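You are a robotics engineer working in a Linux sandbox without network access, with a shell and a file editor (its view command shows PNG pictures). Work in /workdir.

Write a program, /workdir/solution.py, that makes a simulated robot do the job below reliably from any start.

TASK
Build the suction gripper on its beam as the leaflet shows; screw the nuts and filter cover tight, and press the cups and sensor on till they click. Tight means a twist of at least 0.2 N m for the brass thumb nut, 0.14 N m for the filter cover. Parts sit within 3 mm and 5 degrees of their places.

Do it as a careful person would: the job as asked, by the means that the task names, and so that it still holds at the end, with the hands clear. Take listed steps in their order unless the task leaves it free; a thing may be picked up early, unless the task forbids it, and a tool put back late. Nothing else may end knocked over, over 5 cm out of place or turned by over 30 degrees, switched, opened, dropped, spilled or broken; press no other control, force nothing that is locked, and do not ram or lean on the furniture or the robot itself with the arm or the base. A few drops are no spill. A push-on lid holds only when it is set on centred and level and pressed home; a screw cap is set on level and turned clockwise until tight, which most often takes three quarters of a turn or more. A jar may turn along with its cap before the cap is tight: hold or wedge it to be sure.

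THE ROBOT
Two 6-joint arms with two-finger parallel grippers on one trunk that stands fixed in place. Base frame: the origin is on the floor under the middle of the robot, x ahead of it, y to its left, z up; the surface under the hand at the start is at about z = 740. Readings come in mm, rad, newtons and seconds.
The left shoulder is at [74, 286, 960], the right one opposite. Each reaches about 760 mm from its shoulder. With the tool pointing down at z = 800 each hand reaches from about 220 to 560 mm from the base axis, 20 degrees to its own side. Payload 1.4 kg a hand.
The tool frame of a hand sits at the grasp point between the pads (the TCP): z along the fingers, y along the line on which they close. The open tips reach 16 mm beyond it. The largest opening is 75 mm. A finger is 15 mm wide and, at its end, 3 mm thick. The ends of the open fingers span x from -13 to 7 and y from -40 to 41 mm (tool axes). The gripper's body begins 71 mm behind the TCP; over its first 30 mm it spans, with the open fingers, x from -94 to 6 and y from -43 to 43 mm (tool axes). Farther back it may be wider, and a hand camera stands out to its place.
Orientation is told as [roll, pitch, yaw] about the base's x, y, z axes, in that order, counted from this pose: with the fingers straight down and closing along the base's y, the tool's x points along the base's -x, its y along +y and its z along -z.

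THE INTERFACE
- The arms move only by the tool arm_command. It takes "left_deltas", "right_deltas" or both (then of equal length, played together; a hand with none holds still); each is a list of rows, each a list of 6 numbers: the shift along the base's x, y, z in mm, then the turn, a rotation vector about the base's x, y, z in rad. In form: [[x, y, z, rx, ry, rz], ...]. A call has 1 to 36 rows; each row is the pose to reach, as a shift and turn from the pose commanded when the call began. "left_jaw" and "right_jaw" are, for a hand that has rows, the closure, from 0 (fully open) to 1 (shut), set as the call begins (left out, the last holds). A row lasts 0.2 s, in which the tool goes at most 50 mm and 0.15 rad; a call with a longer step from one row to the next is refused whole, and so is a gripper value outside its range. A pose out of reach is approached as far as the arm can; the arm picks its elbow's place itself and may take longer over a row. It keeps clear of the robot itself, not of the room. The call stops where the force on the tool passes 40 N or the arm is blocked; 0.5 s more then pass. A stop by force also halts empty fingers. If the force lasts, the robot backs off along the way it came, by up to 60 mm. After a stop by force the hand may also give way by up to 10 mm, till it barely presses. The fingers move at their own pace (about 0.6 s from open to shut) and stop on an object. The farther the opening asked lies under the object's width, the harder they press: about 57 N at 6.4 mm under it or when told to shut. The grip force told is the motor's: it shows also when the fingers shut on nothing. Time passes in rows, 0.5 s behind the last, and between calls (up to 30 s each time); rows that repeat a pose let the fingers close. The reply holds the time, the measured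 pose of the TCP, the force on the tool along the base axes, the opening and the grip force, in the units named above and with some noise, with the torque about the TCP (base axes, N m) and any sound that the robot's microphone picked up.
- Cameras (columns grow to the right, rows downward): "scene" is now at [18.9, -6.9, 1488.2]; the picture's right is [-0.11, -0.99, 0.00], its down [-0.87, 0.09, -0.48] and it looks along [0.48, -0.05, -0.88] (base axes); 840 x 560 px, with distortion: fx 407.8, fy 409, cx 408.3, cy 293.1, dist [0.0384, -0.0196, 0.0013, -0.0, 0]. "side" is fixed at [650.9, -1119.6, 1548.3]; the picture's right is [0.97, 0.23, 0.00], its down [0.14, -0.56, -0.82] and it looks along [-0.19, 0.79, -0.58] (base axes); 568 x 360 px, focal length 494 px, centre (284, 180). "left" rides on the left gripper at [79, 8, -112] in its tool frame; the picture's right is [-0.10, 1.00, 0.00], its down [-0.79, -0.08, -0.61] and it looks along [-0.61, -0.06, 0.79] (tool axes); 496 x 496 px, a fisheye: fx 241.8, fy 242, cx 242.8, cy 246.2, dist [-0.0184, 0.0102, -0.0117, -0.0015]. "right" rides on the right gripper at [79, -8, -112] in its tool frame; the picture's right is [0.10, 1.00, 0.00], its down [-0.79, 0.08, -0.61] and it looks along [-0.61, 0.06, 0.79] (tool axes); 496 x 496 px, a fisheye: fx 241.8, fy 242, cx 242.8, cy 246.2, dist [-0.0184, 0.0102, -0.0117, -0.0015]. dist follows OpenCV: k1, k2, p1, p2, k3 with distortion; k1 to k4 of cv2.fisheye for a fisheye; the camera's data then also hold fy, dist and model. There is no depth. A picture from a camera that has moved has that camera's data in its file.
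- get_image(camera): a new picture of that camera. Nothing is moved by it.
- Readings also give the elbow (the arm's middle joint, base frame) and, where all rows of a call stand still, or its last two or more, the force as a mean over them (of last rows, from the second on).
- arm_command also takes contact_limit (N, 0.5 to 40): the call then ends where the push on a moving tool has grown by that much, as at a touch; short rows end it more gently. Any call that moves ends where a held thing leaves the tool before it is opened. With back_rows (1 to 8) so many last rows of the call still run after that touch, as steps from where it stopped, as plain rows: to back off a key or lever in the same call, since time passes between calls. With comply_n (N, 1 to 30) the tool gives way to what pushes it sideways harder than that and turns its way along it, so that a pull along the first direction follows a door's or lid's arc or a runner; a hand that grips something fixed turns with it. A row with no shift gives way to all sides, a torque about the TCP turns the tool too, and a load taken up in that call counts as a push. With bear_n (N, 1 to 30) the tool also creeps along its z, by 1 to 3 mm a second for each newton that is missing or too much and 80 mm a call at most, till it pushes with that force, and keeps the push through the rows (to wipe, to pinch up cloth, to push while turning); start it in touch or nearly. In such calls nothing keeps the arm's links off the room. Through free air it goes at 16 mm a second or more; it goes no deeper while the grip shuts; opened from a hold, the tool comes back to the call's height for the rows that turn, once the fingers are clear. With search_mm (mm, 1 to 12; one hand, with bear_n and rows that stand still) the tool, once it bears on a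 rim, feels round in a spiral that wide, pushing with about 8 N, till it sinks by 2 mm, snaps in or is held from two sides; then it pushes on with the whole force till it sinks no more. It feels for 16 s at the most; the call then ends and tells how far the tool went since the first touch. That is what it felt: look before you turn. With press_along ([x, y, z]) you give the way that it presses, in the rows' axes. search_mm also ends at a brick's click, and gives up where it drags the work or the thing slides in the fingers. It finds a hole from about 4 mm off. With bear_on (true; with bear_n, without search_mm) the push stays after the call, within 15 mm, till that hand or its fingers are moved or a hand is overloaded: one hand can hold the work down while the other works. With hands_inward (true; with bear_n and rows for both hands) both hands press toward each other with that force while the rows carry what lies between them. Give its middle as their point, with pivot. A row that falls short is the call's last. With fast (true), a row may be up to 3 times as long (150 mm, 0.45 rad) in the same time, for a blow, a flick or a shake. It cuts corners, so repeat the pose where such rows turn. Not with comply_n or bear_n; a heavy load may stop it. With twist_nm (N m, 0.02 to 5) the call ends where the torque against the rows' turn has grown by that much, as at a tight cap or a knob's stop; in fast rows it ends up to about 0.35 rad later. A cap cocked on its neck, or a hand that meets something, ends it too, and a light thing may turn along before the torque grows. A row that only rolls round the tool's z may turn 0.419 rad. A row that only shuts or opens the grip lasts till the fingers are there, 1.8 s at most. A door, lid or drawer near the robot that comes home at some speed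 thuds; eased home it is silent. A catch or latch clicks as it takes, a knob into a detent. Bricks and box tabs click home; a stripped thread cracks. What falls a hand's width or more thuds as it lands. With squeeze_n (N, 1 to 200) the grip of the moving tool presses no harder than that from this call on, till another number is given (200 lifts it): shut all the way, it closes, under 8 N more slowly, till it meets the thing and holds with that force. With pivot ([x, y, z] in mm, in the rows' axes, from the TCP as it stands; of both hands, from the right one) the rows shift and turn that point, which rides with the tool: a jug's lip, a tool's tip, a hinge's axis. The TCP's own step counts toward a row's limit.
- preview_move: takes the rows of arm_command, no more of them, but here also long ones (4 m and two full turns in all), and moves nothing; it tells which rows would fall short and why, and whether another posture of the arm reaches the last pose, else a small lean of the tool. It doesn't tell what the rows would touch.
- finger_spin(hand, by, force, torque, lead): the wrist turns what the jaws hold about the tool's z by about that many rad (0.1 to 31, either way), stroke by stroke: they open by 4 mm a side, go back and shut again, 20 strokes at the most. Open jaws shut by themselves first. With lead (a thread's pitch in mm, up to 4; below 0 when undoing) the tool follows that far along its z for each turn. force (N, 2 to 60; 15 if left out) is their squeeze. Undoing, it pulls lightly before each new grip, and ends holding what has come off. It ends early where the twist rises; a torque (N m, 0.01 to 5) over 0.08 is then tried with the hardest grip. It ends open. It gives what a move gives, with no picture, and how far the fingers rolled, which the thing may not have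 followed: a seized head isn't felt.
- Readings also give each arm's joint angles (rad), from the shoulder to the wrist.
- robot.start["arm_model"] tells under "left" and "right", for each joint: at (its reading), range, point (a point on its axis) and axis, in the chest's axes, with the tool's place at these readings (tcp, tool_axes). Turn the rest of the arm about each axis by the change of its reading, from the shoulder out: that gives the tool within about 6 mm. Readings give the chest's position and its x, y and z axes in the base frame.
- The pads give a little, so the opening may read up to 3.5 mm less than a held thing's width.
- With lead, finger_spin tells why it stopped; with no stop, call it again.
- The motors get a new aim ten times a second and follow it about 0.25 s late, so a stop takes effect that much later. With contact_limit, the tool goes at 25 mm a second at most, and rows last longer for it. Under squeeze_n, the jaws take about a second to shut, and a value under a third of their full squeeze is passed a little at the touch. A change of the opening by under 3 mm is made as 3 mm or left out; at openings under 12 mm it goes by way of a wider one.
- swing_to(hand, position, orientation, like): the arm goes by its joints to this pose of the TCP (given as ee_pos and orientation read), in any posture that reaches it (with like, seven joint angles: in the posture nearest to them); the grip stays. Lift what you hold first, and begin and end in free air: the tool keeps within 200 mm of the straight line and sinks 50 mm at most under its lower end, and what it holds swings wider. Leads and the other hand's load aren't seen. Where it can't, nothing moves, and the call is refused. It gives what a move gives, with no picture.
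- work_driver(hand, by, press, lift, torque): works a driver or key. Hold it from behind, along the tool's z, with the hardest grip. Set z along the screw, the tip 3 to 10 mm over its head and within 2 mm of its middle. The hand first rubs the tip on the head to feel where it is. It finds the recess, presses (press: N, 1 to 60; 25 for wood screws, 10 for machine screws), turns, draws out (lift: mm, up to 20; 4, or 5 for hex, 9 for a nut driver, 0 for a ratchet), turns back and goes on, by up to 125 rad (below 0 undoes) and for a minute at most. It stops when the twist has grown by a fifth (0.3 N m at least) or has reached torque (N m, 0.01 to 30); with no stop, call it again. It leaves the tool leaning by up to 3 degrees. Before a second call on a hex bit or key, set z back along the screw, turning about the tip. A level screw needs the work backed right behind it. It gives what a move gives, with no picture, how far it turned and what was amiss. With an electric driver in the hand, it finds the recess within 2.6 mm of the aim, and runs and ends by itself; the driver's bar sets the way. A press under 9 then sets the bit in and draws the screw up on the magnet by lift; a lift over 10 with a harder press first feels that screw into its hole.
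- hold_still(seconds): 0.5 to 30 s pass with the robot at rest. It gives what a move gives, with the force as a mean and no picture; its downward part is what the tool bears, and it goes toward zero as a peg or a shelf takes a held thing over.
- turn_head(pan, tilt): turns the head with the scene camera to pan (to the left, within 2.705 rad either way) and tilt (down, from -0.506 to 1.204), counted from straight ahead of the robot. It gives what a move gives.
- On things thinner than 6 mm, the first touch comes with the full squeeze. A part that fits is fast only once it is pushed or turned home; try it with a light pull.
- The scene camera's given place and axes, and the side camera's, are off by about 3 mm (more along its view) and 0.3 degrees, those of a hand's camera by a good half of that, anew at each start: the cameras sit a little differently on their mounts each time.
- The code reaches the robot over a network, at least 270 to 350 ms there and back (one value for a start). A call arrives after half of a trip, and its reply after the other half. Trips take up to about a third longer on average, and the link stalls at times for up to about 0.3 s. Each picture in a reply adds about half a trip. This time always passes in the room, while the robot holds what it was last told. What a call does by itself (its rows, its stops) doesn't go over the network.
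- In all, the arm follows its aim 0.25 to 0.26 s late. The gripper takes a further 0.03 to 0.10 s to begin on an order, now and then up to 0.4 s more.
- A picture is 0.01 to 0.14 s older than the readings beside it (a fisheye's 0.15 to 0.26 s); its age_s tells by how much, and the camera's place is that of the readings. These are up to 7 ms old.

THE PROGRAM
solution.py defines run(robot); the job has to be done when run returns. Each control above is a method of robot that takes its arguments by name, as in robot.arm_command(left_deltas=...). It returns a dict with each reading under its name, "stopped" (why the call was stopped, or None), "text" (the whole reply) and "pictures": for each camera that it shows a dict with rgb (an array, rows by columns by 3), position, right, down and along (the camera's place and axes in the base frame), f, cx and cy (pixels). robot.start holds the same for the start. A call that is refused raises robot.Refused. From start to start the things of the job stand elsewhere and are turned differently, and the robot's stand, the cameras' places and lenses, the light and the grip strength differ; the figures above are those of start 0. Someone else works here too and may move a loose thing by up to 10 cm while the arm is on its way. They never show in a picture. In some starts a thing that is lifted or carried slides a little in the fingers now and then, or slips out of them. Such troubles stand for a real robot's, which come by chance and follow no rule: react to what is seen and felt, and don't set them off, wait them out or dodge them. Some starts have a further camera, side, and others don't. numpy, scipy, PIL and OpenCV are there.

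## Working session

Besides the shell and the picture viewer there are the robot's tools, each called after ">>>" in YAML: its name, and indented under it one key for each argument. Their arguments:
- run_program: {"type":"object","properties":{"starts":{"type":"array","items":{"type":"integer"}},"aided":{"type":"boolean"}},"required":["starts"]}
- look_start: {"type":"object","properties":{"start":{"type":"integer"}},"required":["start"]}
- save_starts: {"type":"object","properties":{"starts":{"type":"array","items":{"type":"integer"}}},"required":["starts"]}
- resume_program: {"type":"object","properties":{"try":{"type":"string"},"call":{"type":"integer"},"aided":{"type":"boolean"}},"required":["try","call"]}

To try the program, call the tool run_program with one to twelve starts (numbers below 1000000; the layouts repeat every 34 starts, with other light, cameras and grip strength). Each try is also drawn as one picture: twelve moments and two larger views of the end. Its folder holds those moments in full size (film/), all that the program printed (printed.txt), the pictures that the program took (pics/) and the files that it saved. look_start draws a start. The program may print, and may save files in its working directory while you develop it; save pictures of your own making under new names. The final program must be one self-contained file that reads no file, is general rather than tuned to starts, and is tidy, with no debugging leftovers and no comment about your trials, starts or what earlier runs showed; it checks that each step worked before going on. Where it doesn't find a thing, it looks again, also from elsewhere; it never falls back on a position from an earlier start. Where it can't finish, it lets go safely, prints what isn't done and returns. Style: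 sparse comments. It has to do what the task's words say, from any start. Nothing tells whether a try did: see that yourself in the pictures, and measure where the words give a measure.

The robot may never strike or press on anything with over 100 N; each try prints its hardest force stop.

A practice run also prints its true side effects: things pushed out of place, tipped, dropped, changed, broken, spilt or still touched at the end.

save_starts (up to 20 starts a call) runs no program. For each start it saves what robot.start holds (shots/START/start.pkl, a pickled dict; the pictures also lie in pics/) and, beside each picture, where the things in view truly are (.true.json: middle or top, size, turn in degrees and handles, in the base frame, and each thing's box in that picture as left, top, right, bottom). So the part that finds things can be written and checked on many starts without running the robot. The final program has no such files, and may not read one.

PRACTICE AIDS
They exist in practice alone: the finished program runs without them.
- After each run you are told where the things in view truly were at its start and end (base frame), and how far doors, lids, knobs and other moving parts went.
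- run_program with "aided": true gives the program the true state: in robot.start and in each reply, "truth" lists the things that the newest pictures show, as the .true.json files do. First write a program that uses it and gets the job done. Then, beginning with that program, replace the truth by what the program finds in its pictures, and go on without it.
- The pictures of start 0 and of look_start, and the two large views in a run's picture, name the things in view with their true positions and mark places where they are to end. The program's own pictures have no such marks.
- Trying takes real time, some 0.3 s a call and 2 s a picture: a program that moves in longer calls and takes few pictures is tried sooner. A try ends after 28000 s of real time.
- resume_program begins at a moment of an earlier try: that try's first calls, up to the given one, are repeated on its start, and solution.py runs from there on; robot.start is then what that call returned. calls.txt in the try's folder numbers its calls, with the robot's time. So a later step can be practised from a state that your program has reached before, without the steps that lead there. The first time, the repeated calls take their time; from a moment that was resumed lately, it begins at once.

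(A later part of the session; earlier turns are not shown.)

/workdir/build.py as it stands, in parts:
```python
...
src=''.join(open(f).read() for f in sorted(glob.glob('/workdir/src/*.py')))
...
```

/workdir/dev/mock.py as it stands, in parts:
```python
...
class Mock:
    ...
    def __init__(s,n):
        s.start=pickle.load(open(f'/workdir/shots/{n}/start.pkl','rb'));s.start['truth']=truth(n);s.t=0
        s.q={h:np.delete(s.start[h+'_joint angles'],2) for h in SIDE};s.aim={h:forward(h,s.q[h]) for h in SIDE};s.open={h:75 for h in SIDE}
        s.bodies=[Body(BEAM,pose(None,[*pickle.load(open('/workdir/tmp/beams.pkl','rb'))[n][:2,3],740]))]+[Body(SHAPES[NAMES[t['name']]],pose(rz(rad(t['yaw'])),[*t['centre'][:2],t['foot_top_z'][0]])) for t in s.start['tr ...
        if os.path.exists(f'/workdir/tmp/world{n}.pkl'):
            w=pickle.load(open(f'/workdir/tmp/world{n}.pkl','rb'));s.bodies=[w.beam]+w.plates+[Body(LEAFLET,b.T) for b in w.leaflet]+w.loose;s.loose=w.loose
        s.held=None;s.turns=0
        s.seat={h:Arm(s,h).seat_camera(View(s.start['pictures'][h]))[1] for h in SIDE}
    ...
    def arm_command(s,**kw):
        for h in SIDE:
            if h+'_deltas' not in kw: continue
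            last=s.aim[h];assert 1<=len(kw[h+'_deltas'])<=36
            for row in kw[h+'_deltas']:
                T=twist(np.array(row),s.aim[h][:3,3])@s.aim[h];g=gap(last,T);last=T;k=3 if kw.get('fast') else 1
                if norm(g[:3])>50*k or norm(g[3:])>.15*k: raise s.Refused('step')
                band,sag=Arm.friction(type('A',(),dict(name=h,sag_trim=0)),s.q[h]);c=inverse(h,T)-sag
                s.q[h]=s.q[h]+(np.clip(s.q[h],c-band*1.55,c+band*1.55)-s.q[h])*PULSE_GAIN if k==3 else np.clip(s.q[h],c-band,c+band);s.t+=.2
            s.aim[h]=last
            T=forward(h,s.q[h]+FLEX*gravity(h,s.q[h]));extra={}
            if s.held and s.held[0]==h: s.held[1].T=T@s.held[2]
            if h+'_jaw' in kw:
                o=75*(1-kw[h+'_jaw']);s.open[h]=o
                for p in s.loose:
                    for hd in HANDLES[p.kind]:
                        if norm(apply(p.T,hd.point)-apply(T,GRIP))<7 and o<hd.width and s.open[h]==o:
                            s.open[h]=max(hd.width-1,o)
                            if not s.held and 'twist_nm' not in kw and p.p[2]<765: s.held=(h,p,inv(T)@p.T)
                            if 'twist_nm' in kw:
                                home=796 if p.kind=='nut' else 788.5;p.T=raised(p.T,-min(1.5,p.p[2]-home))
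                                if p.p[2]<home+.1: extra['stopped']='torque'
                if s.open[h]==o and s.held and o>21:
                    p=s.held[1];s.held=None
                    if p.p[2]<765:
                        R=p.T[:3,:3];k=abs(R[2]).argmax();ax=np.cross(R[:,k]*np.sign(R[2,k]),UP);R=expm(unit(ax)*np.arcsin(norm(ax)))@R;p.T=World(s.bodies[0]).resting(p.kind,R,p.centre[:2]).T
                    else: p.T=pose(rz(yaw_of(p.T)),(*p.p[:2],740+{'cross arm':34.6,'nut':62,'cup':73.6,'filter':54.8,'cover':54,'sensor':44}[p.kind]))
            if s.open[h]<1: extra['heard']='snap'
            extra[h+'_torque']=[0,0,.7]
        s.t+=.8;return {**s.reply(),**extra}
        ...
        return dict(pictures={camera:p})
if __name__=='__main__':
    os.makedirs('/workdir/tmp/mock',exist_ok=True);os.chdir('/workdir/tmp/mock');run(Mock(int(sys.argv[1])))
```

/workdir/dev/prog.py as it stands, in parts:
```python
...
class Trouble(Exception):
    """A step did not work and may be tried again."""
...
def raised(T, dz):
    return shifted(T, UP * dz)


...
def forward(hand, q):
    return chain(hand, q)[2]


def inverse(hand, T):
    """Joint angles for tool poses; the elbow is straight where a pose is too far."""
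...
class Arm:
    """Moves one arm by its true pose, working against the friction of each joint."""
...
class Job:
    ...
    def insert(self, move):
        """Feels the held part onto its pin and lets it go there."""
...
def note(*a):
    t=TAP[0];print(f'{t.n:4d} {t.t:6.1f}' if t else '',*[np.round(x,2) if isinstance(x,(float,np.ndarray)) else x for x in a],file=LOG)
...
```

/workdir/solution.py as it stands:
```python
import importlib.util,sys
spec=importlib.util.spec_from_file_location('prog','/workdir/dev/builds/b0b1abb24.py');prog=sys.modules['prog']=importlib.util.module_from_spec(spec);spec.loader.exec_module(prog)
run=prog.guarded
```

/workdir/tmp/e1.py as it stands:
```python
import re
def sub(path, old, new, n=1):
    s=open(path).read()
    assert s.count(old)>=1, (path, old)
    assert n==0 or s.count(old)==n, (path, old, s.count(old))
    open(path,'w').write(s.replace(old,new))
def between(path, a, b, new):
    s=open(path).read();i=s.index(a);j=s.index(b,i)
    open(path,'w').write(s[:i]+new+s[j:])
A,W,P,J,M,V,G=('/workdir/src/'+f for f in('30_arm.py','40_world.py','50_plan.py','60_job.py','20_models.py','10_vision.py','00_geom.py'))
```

```bash
cd /workdir; sed -i "s/s.loose=w.loose$/s.loose=w.loose;[setattr(p,'shape',SHAPES[p.kind]) for p in w.loose]/; s/extra\[h+'_torque'\]=\[0,0,.7\]/extra[h+'_torque']=[0,0,.7]/" dev/mock.py; sed -n 1,60p dev/hook.py | cut -c1-200; cat > tmp/mk.sh <<'EOF'
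cd /workdir
for n in "$@"; do mkdir -p tmp/mock$n; START=$n timeout 1500 python3 -u dev/mock.py $n > tmp/m$n.txt 2>&1; done
EOF
sed -i "s#os.makedirs('/workdir/tmp/mock',exist_ok=True);os.chdir('/workdir/tmp/mock')#os.makedirs('/workdir/tmp/mock'+sys.argv[1],exist_ok=True);os.chdir('/workdir/tmp/mock'+sys.argv[1])#" dev/mock.py; (nohup bash tmp/mk.sh 2 > /dev/null 2>&1 &); (nohup bash tmp/mk.sh 11 > /dev/null 2>&1 &); sleep 120; tail -n 3 tmp/mock2/log.txt tmp/mock11/log.txt | cut -c1-200
```

```text
# ======== development hook
import pickle,sys,time
np.set_printoptions(precision=2,suppress=True,linewidth=200)
LOG=open('log.txt','a',buffering=1) if os.path.basename(os.getcwd())[:3].isdigit() else sys.stdout
class Tap:
    def __init__(s,robot,n=0):
        s.r=robot;s.start=robot.start;s.Refused=robot.Refused;s.n=n;s.t=0;s.truth=robot.start.get('truth');s.f=open('calls.pkl','wb')
        pickle.dump(('start',{},dict(robot.start)),s.f)
    def __getattr__(s,name):
        if name.startswith('__'): raise AttributeError(name)
        def call(**kw):
            r=getattr(s.r,name)(**kw);s.n+=1;s.t=r.get('t',s.t);s.truth=r.get('truth',s.truth)
            pickle.dump((name,kw,dict(r)),s.f);s.f.flush()
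            extra=[f'{k}={v}' for k,v in r.items() if v is not None and not k.startswith(('left_','right_','chest','head')) and 'joints allow' not in k and k not in('t','text','pictures','truth','stop
            if extra and name!='get_image': note('   !',*extra)
            return r
        return call
    def __reduce__(s): return (int,())
TAP=[None]
def note(*a):
    t=TAP[0];print(f'{t.n:4d} {t.t:6.1f}' if t else '',*[np.round(x,2) if isinstance(x,(float,np.ndarray)) else x for x in a],file=LOG)
def overlay(view,bodies,others=(),k=2):
    im=cv2.resize((255*np.clip(view.image[:,:,::-1]/255.,0,1)**.9).astype(np.uint8),None,fx=k,fy=k,interpolation=cv2.INTER_CUBIC)
    for b in bodies:
        P,G,g,w=view.outline([b],[o for o in list(bodies)+list(others) if o is not b])
        if not len(P): continue
        uv,n=view.lens.across(inv(view.C),P,G);d,q=match(view.image,uv,n,g,2.5)
        for u,a,c in zip(uv,d,q): cv2.circle(im,tuple(np.round(k*(u+.5)-.5).astype(int)),1 if k>2 else 0,(0,255,0) if c>0 and abs(a)<.7 else (0,255,255) if c>0 else (0,0,255),-1)
    return im[::-1,::-1].copy() if view.lens.fisheye else im
def snap(tag,view,bodies=(),others=()):
    os.makedirs('v',exist_ok=True);im=view.image;view.image=np.clip(im,0,400).astype(np.float16)
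    pickle.dump((view,[b.T for b in bodies],[b.shape for b in bodies],[Body(b.shape,b.T) for b in others]),open(f'v/{TAP[0].n:04d}_{tag.replace(" ","_")}.pkl','wb'));view.image=im
def deg(x): return np.r_[x[:3],np.degrees(x[3:])]
def guarded(robot):
    import traceback
    try: run(robot)
    except Exception as e:
        traceback.print_exc(file=LOG);print('EXC',repr(e)[:200])
NAMES={'blue cross arm':'cross arm','white filter element':'filter','brass thumb nut':'nut','red suction cup':'cup'}
RESUME=None
def tap(robot):
    TAP[0]=Tap(robot);return TAP[0]
def restored(job):
    if not RESUME: return job
    j,n=pickle.load(open('/workdir/runs/'+RESUME,'rb'));j.robot=job.robot;job.robot.n=n;j.begin=lambda:None
    for a in j.arms: a.robot=job.robot
    for p in j.world.loose+j.world.seats: p.shape=SHAPES[p.kind]
    upgrade_job(j)
    return j
def checkpoint(job,shaken):
    if shaken: return
    job.__dict__.pop('begin',None);os.makedirs('ck',exist_ok=True)
    pickle.dump((job,TAP[0].n),open(f'ck/{TAP[0].n}.pkl','wb'));note('checkpoint','cpu',round(time.process_time()))
def true_of(b):
    T=[t for t in TAP[0].truth or [] if norm(np.array(t['centre'][:2])-b.centre[:2])<15 and NAMES.get(t['name'])==b.kind]
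    return [(t['centre'],t['tilt'],t['yaw'],t['foot_top_z']) for t in T]
def describe(m):
    if isinstance(m,Drag): return f"{m.cost:5.1f} {m.part.kind:9s} at {m.part.centre[:2].round()} tilt {np.degrees(tilt_of(m.part.T)):.0f} {m.arm.name} DRAG {(m.point-m.part.centre).round()} {np.degre
    return f"{m.cost:5.1f} {m.part.kind:9s} at {m.part.centre[:2].round()} tilt {np.degrees(tilt_of(m.part.T)):.0f} {m.hold.arm.name} h{m.hold.handle.point,m.hold.handle.axis,m.hold.handle.lift} o{m.htail: cannot open 'tmp/mock2/log.txt' for reading: No such file or directory
tail: cannot open 'tmp/mock11/log.txt' for reading: No such file or directory
```

```bash
cd /workdir; sleep 100; for n in 2 11; do grep -a "=====\|TROUBLE\|Error\|Stopped\|Not done\|built" tmp/m$n.txt | cut -c1-170 | tail -n 25; tail -n 1 tmp/m$n.txt | cut -c1-150; echo; done
```

```text
1307 2212.6 TROUBLE Trouble('the cross arm does not find its pin')
1310 2216.2 ===== unload   4.9 cross arm at [ 587. -169.] tilt 3 right h((0, -28, 22), 0, 0) o36 pick(0,15) -> [ 572.5 -410. ] (0,15)
1319 2230.6 =====   2.2 cross arm at [ 600. -404.] tilt 0 right h((0, -28, 22), 0, 0) o38 pick(1,20) -> SEAT [ 596. -167.] (-0,20)
1398 2364.0 TROUBLE Trouble('the cross arm does not find its pin')
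1401 2367.6 ===== unload   4.9 cross arm at [ 585. -169.] tilt 4 right h((0, -28, 22), 0, 0) o36 pick(1,15) -> [ 572.5 -410. ] (0,15)
1410 2382.0 =====   2.2 cross arm at [ 600. -407.] tilt 0 right h((0, -28, 22), 0, 0) o38 pick(0,20) -> SEAT [ 596. -167.] (-0,20)
1486 2511.0 TROUBLE Trouble('the cross arm does not find its pin')
1489 2514.6 ===== unload   4.9 cross arm at [ 587. -169.] tilt 3 right h((0, -28, 22), 0, 0) o36 pick(0,15) -> [ 572.5 -410. ] (0,15)
1498 2529.0 =====   2.2 cross arm at [ 600. -404.] tilt 0 right h((0, -28, 22), 0, 0) o38 pick(1,20) -> SEAT [ 596. -167.] (-0,20)
1574 2658.4 TROUBLE Trouble('the cross arm does not find its pin')
1577 2662.0 ===== unload   4.9 cross arm at [ 586. -169.] tilt 4 right h((0, -28, 22), 0, 0) o36 pick(1,15) -> [ 572.5 -410. ] (0,15)
1586 2676.4 =====   2.2 cross arm at [ 600. -407.] tilt 0 right h((0, -28, 22), 0, 0) o38 pick(0,20) -> SEAT [ 596. -167.] (-0,20)
1661 2804.4 TROUBLE Trouble('the cross arm does not find its pin')
1664 2808.0 ===== unload   4.9 cross arm at [ 586. -169.] tilt 3 right h((0, -28, 22), 0, 0) o36 pick(0,15) -> [ 572.5 -410. ] (0,15)
1673 2822.4 =====   2.2 cross arm at [ 600. -403.] tilt 0 right h((0, -28, 22), 0, 0) o38 pick(1,20) -> SEAT [ 596. -167.] (-0,20)
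1749 2951.8 TROUBLE Trouble('the cross arm does not find its pin')
1752 2955.4 ===== unload   4.9 cross arm at [ 586. -169.] tilt 4 right h((0, -28, 22), 0, 0) o36 pick(1,15) -> [ 572.5 -410. ] (0,15)
1761 2969.8 =====   2.2 cross arm at [ 600. -407.] tilt 0 right h((0, -28, 22), 0, 0) o38 pick(0,20) -> SEAT [ 596. -167.] (-0,20)
1837 3099.0 TROUBLE Trouble('the cross arm does not find its pin')
1840 3102.6 ===== unload   4.9 cross arm at [ 586. -169.] tilt 3 right h((0, -28, 22), 0, 0) o36 pick(0,15) -> [ 572.5 -410. ] (0,15)
1849 3117.0 =====   2.2 cross arm at [ 601. -403.] tilt 0 right h((0, -28, 22), 0, 0) o38 pick(1,20) -> SEAT [ 596. -167.] (-0,20)
1926 3247.6 TROUBLE Trouble('the cross arm does not find its pin')
Stopped: the cross arm takes too many tries
1929 3251.2 ===== unload   4.9 cross arm at [ 586. -169.] tilt 4 right h((0, -28, 22), 0, 0) o36 pick(1,15) -> [ 572.5 -410. ] (0,15)
Not done: cross arm, cross arm, cross arm, cross arm, nut, nut, nut, nut, cup, cup, cup, cup, cup, cup, cup, cup, filter, cover, sensor
Not done: cross arm, cross arm, cross arm, cross arm, nut, nut, nut, nut, cup, cup, cup, cup, cup, cup, cup, cup, filter, cover, sensor

1317 2239.6 TROUBLE Trouble('the cross arm does not find its pin')
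1320 2243.2 ===== unload   3.8 cross arm at [ 484. -118.] tilt 3 right h((0, 28, 22), 0, 0) o36 pick(0,15) -> [352.5  67.5] (75,15)
1329 2258.8 =====   2.4 cross arm at [357.  95.] tilt 0 right h((0, 28, 22), 0, 0) o38 pick(75,20) -> SEAT [ 493. -114.] (-0,20)
1406 2388.8 TROUBLE Trouble('the cross arm does not find its pin')
1409 2392.4 ===== unload   3.8 cross arm at [ 484. -119.] tilt 3 right h((0, 28, 22), 0, 0) o36 pick(0,15) -> [352.5  67.5] (75,15)
1418 2408.0 =====   2.4 cross arm at [357.  95.] tilt 0 right h((0, 28, 22), 0, 0) o38 pick(75,20) -> SEAT [ 493. -114.] (-0,20)
1494 2536.6 TROUBLE Trouble('the cross arm does not find its pin')
1497 2540.2 ===== unload   3.8 cross arm at [ 483. -118.] tilt 3 right h((0, 28, 22), 0, 0) o36 pick(0,15) -> [352.5  67.5] (75,15)
1506 2555.8 =====   2.4 cross arm at [357.  95.] tilt 0 right h((0, 28, 22), 0, 0) o38 pick(75,20) -> SEAT [ 493. -114.] (-0,20)
1583 2685.8 TROUBLE Trouble('the cross arm does not find its pin')
1586 2689.4 ===== unload   3.8 cross arm at [ 484. -118.] tilt 3 right h((0, 28, 22), 0, 0) o36 pick(0,15) -> [352.5  67.5] (75,15)
1596 2706.4 =====   2.4 cross arm at [357.  95.] tilt 0 right h((0, 28, 22), 0, 0) o38 pick(75,20) -> SEAT [ 493. -114.] (-0,20)
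1674 2837.8 TROUBLE Trouble('the cross arm does not find its pin')
1677 2841.4 ===== unload   3.8 cross arm at [ 484. -118.] tilt 3 right h((0, 28, 22), 0, 0) o36 pick(0,15) -> [352.5  67.5] (75,15)
1686 2857.0 =====   2.4 cross arm at [357.  95.] tilt 0 right h((0, 28, 22), 0, 0) o38 pick(75,20) -> SEAT [ 493. -114.] (-0,20)
1765 2989.8 TROUBLE Trouble('the cross arm does not find its pin')
1768 2993.4 ===== unload   3.9 cross arm at [ 483. -118.] tilt 3 right h((0, 28, 22), 0, 0) o36 pick(0,15) -> [352.5  67.5] (75,15)
1777 3009.0 =====   2.4 cross arm at [357.  95.] tilt 0 right h((0, 28, 22), 0, 0) o38 pick(75,20) -> SEAT [ 493. -114.] (-0,20)
1856 3142.0 TROUBLE Trouble('the cross arm does not find its pin')
1859 3145.6 ===== unload   3.8 cross arm at [ 483. -118.] tilt 3 right h((0, 28, 22), 0, 0) o36 pick(0,15) -> [352.5  67.5] (75,15)
1868 3161.2 =====   2.4 cross arm at [357.  95.] tilt 0 right h((0, 28, 22), 0, 0) o38 pick(75,20) -> SEAT [ 493. -114.] (-0,20)
1945 3291.4 TROUBLE Trouble('the cross arm does not find its pin')
Stopped: the cross arm takes too many tries
1948 3295.0 ===== unload   3.8 cross arm at [ 483. -118.] tilt 3 right h((0, 28, 22), 0, 0) o36 pick(0,15) -> [352.5  67.5] (75,15)
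Not done: cross arm, cross arm, cross arm, cross arm, nut, nut, nut, nut, cup, cup, cup, cup, cup, cup, cup, cup, filter, cover, sensor
Not done: cross arm, cross arm, cross arm, cross arm, nut, nut, nut, nut, cup, cup, cup, cup, cup, cup, cup, cup, filter, cover, sensor
```

```bash
cd /workdir; python3 - <<'EOF'
s=open('dev/mock.py').read()
s=s.replace("if __name__=='__main__':\n","""def _bear(s,commands,point,force,ahead=0.0):
    return [inverse(s.name,raised(forward(s.name,q),-7*(force==3))) for q in commands]
if __name__=='__main__':
    Arm.bearing_down=_bear
""")
open('dev/mock.py','w').write(s)
EOF
(nohup bash tmp/mk.sh 2 > /dev/null 2>&1 &); (nohup bash tmp/mk.sh 11 > /dev/null 2>&1 &); sleep 200; for n in 2 11; do grep -a "=====\|TROUBLE\|Error\|Stopped\|Not done\|built" tmp/m$n.txt | cut -c1-150 | tail -n 22; tail -n 1 tmp/m$n.txt | cut -c1-150; echo; done
```

```text
 771 1291.6 ===== unload   6.4 nut       at [ 595. -165.] tilt 1 right h((0, 0, 13), None, 0) o40 pick(62,40) -> [387.5  37.5] (45,40)
 779 1304.8 =====   2.7 nut       at [387.  33.] tilt 0 right h((0, 0, 13), None, 0) o42 pick(45,40) -> SEAT [597.  18.] (30,40)
 858 1430.6 TROUBLE Trouble('the nut does not find its pin')
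 861 1434.2 ===== unload   7.8 nut       at [598.  23.] tilt 0 right h((0, 0, 13), None, 0) o40 pick(32,40) -> [387.5  37.5] (45,40)
 869 1447.0 =====   4.2 nut       at [385.  36.] tilt 0 left h((0, 0, 13), None, 0) o42 pick(-38,50) -> SEAT [597. -74.] (-38,50)
 948 1578.6 TROUBLE Trouble('the nut does not find its pin')
 951 1582.2 ===== unload   8.8 nut       at [601. -73.] tilt 0 left h((0, 0, 13), None, 0) o40 pick(-35,50) -> [492.5 295. ] (0,50)
 959 1596.0 =====   4.5 nut       at [489. 297.] tilt 0 left h((0, 0, 13), None, 0) o42 pick(0,40) -> SEAT [597. 110.] (22,40)
1034 1719.0 TROUBLE Trouble('the nut does not find its pin')
1037 1722.6 ===== unload   8.6 nut       at [597. 113.] tilt 1 left h((0, 0, 13), None, 0) o40 pick(24,40) -> [460.  35.] (-30,40)
1045 1735.8 =====   5.0 nut       at [457.  37.] tilt 0 right h((0, 0, 13), None, 0) o42 pick(38,40) -> SEAT [597. -74.] (60,40)
1121 1866.4 TROUBLE Trouble('the nut does not find its pin')
1124 1870.0 ===== unload   8.9 nut       at [594. -73.] tilt 1 right h((0, 0, 13), None, 0) o40 pick(62,40) -> [387.5  37.5] (45,40)
1132 1882.8 =====   5.3 nut       at [423.  90.] tilt 0 left h((0, 0, 13), None, 0) o42 pick(-30,45) -> SEAT [597. 110.] (-60,45)
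1211 2014.0 TROUBLE Trouble('the nut does not find its pin')
1214 2017.6 ===== unload   9.7 nut       at [603. 110.] tilt 1 left h((0, 0, 13), None, 0) o40 pick(-58,45) -> [425.  85.] (-30,45)
1222 2030.2 =====   5.8 nut       at [424.  90.] tilt 0 right h((0, 0, 13), None, 0) o42 pick(45,55) -> SEAT [597. 110.] (38,55)
1499 2668.2 TROUBLE Trouble('the nut is not tight')
1643 3070.4 TROUBLE Trouble('the nut does not sit on its seat')
1645 3074.6 =====  14.7 nut       at [598. 108.] tilt 0 left h((0, 0, 13), None, 0) o42 pick(-60,30) -> [380.  107.5] (-30,30)
1655 3096.2 TROUBLE Moved('the nut is not in the fingers')
1663 3114.4 =====   8.7 nut       at [757. 213.] tilt 0 left h((0, 0, 13), None, 0) o42 pick(-7,55) -> SEAT [597.  18.] (7,55)
1706 3187.8 twirl nut [-0.92  6.67 -1.59] 1.43 [0. 0. 0.] 24.5 []

1153 1848.6 =====   2.2 cross arm at [357. 254.] tilt 0 left h((0, -28, 22), 0, 0) o38 pick(-30,20) -> SEAT [495. 164.] (-0,20)
1231 1971.0 TROUBLE Trouble('the cross arm does not find its pin')
1234 1974.6 ===== unload   5.3 cross arm at [500. 160.] tilt 1 left h((0, -28, 22), 0, 0) o36 pick(0,20) -> [382.5 240. ] (-30,20)
1243 1988.6 =====   2.2 cross arm at [357. 254.] tilt 0 left h((0, -28, 22), 0, 0) o38 pick(-30,20) -> SEAT [495. 164.] (-0,20)
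1320 2110.0 TROUBLE Trouble('the cross arm does not find its pin')
1323 2113.6 ===== unload   5.3 cross arm at [500. 162.] tilt 1 left h((0, -28, 22), 0, 0) o36 pick(0,20) -> [382.5 240. ] (-30,20)
1332 2127.6 =====   2.2 cross arm at [357. 254.] tilt 0 left h((0, -28, 22), 0, 0) o38 pick(-30,20) -> SEAT [495. 164.] (-0,20)
1411 2251.8 TROUBLE Trouble('the cross arm does not find its pin')
1414 2255.4 ===== unload   5.3 cross arm at [501. 160.] tilt 1 left h((0, -28, 22), 0, 0) o36 pick(0,20) -> [382.5 240. ] (-30,20)
1423 2269.4 =====   2.2 cross arm at [357. 254.] tilt 0 left h((0, -28, 22), 0, 0) o38 pick(-30,20) -> SEAT [495. 164.] (-0,20)
1500 2390.6 TROUBLE Trouble('the cross arm does not find its pin')
1503 2394.2 ===== unload   5.3 cross arm at [500. 160.] tilt 1 left h((0, -28, 22), 0, 0) o36 pick(0,20) -> [382.5 240. ] (-30,20)
1512 2408.2 =====   2.2 cross arm at [356. 254.] tilt 0 left h((0, -28, 22), 0, 0) o38 pick(-30,20) -> SEAT [495. 164.] (-0,20)
1590 2530.6 TROUBLE Trouble('the cross arm does not find its pin')
1593 2534.2 ===== unload   5.3 cross arm at [500. 161.] tilt 1 left h((0, -28, 22), 0, 0) o36 pick(0,20) -> [382.5 240. ] (-30,20)
1602 2548.2 =====   2.2 cross arm at [356. 254.] tilt 0 left h((0, -28, 22), 0, 0) o38 pick(-30,20) -> SEAT [495. 164.] (-0,20)
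1680 2670.8 TROUBLE Trouble('the cross arm does not find its pin')
1683 2674.4 ===== unload   5.3 cross arm at [501. 161.] tilt 1 left h((0, -28, 22), 0, 0) o36 pick(0,20) -> [382.5 240. ] (-30,20)
1692 2688.4 =====   2.2 cross arm at [357. 255.] tilt 0 left h((0, -28, 22), 0, 0) o38 pick(-30,20) -> SEAT [495. 164.] (-0,20)
1768 2808.0 TROUBLE Trouble('the cross arm does not find its pin')
1771 2811.6 ===== unload   5.3 cross arm at [500. 160.] tilt 1 left h((0, -28, 22), 0, 0) o36 pick(0,20) -> [382.5 240. ] (-30,20)
1780 2825.6 =====   2.2 cross arm at [357. 254.] tilt 0 left h((0, -28, 22), 0, 0) o38 pick(-30,20) -> SEAT [495. 164.] (-0,20)
1807 2865.8 hover [-0.38 -0.38] [-0.42 -0.34 26.43] [ 0.3 -0.1] []
```

```bash
cd /workdir; pkill -f dev/mock.py; rm -rf tmp/mock*/v tmp/mock*/ck; cat > dev/lint.py <<'EOF'
import ast,sys,builtins,re,dis,types
f=sys.argv[1];src=open(f).read();code=compile(src,f,'exec');tree=ast.parse(src)
defined=set(dir(builtins))|{i.argval for i in dis.get_instructions(code) if i.opname in('STORE_NAME','STORE_GLOBAL')}
used=set();attrs=set();stored=set()
def walk(c):
    for i in dis.get_instructions(c):
        if i.opname=='LOAD_GLOBAL':
            used.add(i.argval)
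            if i.argval not in defined: print('undefined',i.argval,c.co_name)
        if i.opname=='LOAD_NAME': used.add(i.argval)
    for k in c.co_consts:
        if isinstance(k,types.CodeType): walk(k)
walk(code)
for n in ast.walk(tree):
    if isinstance(n,ast.Attribute): (stored if isinstance(n.ctx,ast.Store) else attrs).add(n.attr)
meths={n.name for c in tree.body if isinstance(c,ast.ClassDef) for n in c.body if isinstance(n,ast.FunctionDef)}
print('unused globals',sorted(defined-set(dir(builtins))-used))
print('unused methods',sorted(m for m in meths-attrs if not m.startswith('__')))
print('stored, never read',sorted(stored-attrs))
own=set()
for n in ast.walk(tree):
    if isinstance(n,ast.Attribute) and isinstance(n.ctx,ast.Load) and ast.unparse(n.value) in('self','arm','self.world','world','part','seat','view','self.held','job'): own.add(n.attr)
print('unknown attrs',sorted(own-meths-stored))
print('long lines',sum(len(l)>132 for l in src.splitlines()),'lines',len(src.splitlines()))
EOF
cat build.py; python3 build.py final; python3 dev/lint.py solution.py; ls dev/x
```

```text
"""build.py            -> dev/prog.py only
   build.py dev [RESUME] -> solution.py that loads src + hook (development only)
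   build.py FILE       -> the same with FILE appended
   build.py final      -> self-contained solution.py"""
import glob,sys,hashlib,re
src=''.join(open(f).read() for f in sorted(glob.glob('/workdir/src/*.py')))
mode=sys.argv[1] if len(sys.argv)>1 else None
full=src+open('/workdir/dev/hook.py').read()+(open(mode).read() if mode not in(None,'final','dev') else '')
if len(sys.argv)>2: full+=f'\nRESUME={sys.argv[2]!r}\n'
open('/workdir/dev/prog.py','w').write(full)
if mode=='final':
    out=''.join(l for l in src.splitlines(True) if not re.match(r'\s*(note|snap|checkpoint|probe_note)\(|\s*robot = tap\(|\s*job = restored\(|\s*C0 = ',l))
    compile(out,'solution.py','exec');open('/workdir/solution.py','w').write(out)
elif mode:
    f='/workdir/dev/builds/b%s.py'%hashlib.md5(full.encode()).hexdigest()[:8];open(f,'w').write(full)
    open('/workdir/solution.py','w').write(f'''import importlib.util,sys
spec=importlib.util.spec_from_file_location('prog',{f!r});prog=sys.modules['prog']=importlib.util.module_from_spec(spec);spec.loader.exec_module(prog)
run=prog.guarded
''')
unused globals ['run']
unused methods ['on_level']
stored, never read []
unknown attrs ['MARGINS', 'OFFSETS', 'STEP']
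long lines 2 lines 2571
full.py
x1.py
x2.py
x3.py
x4.py
```

```bash
cd /workdir; python3 - <<'EOF'
import sys;sys.path.insert(0,'tmp')
from e1 import *
between(V,'    def on_level','    def shows','')
EOF
cat > dev/x/short.py <<'EOF'

T0=time.time();_ck=checkpoint;_step=Job.step
class End(BaseException): pass
def checkpoint(job,shaken):
    _ck(job,shaken)
    left=[s.kind for s in job.world.seats if not s.fast and s.kind not in('nut','cup')]
    if time.time()-T0>32*60 or (not left and not shaken): note('END',left);raise Trouble('end')
def step(self,kind):
    return _step(self,next((s.kind for s in self.world.seats if not s.fast and s.kind not in('nut','cup')),'sensor'))
Job.step=step
EOF
python3 build.py dev/x/short.py; rm -rf runs/033_* runs/034_* runs/035_*/pics runs/037_*/pics; df -h . | tail -1
```

```text
/dev/vda        252G   20G   62G  25% /
```

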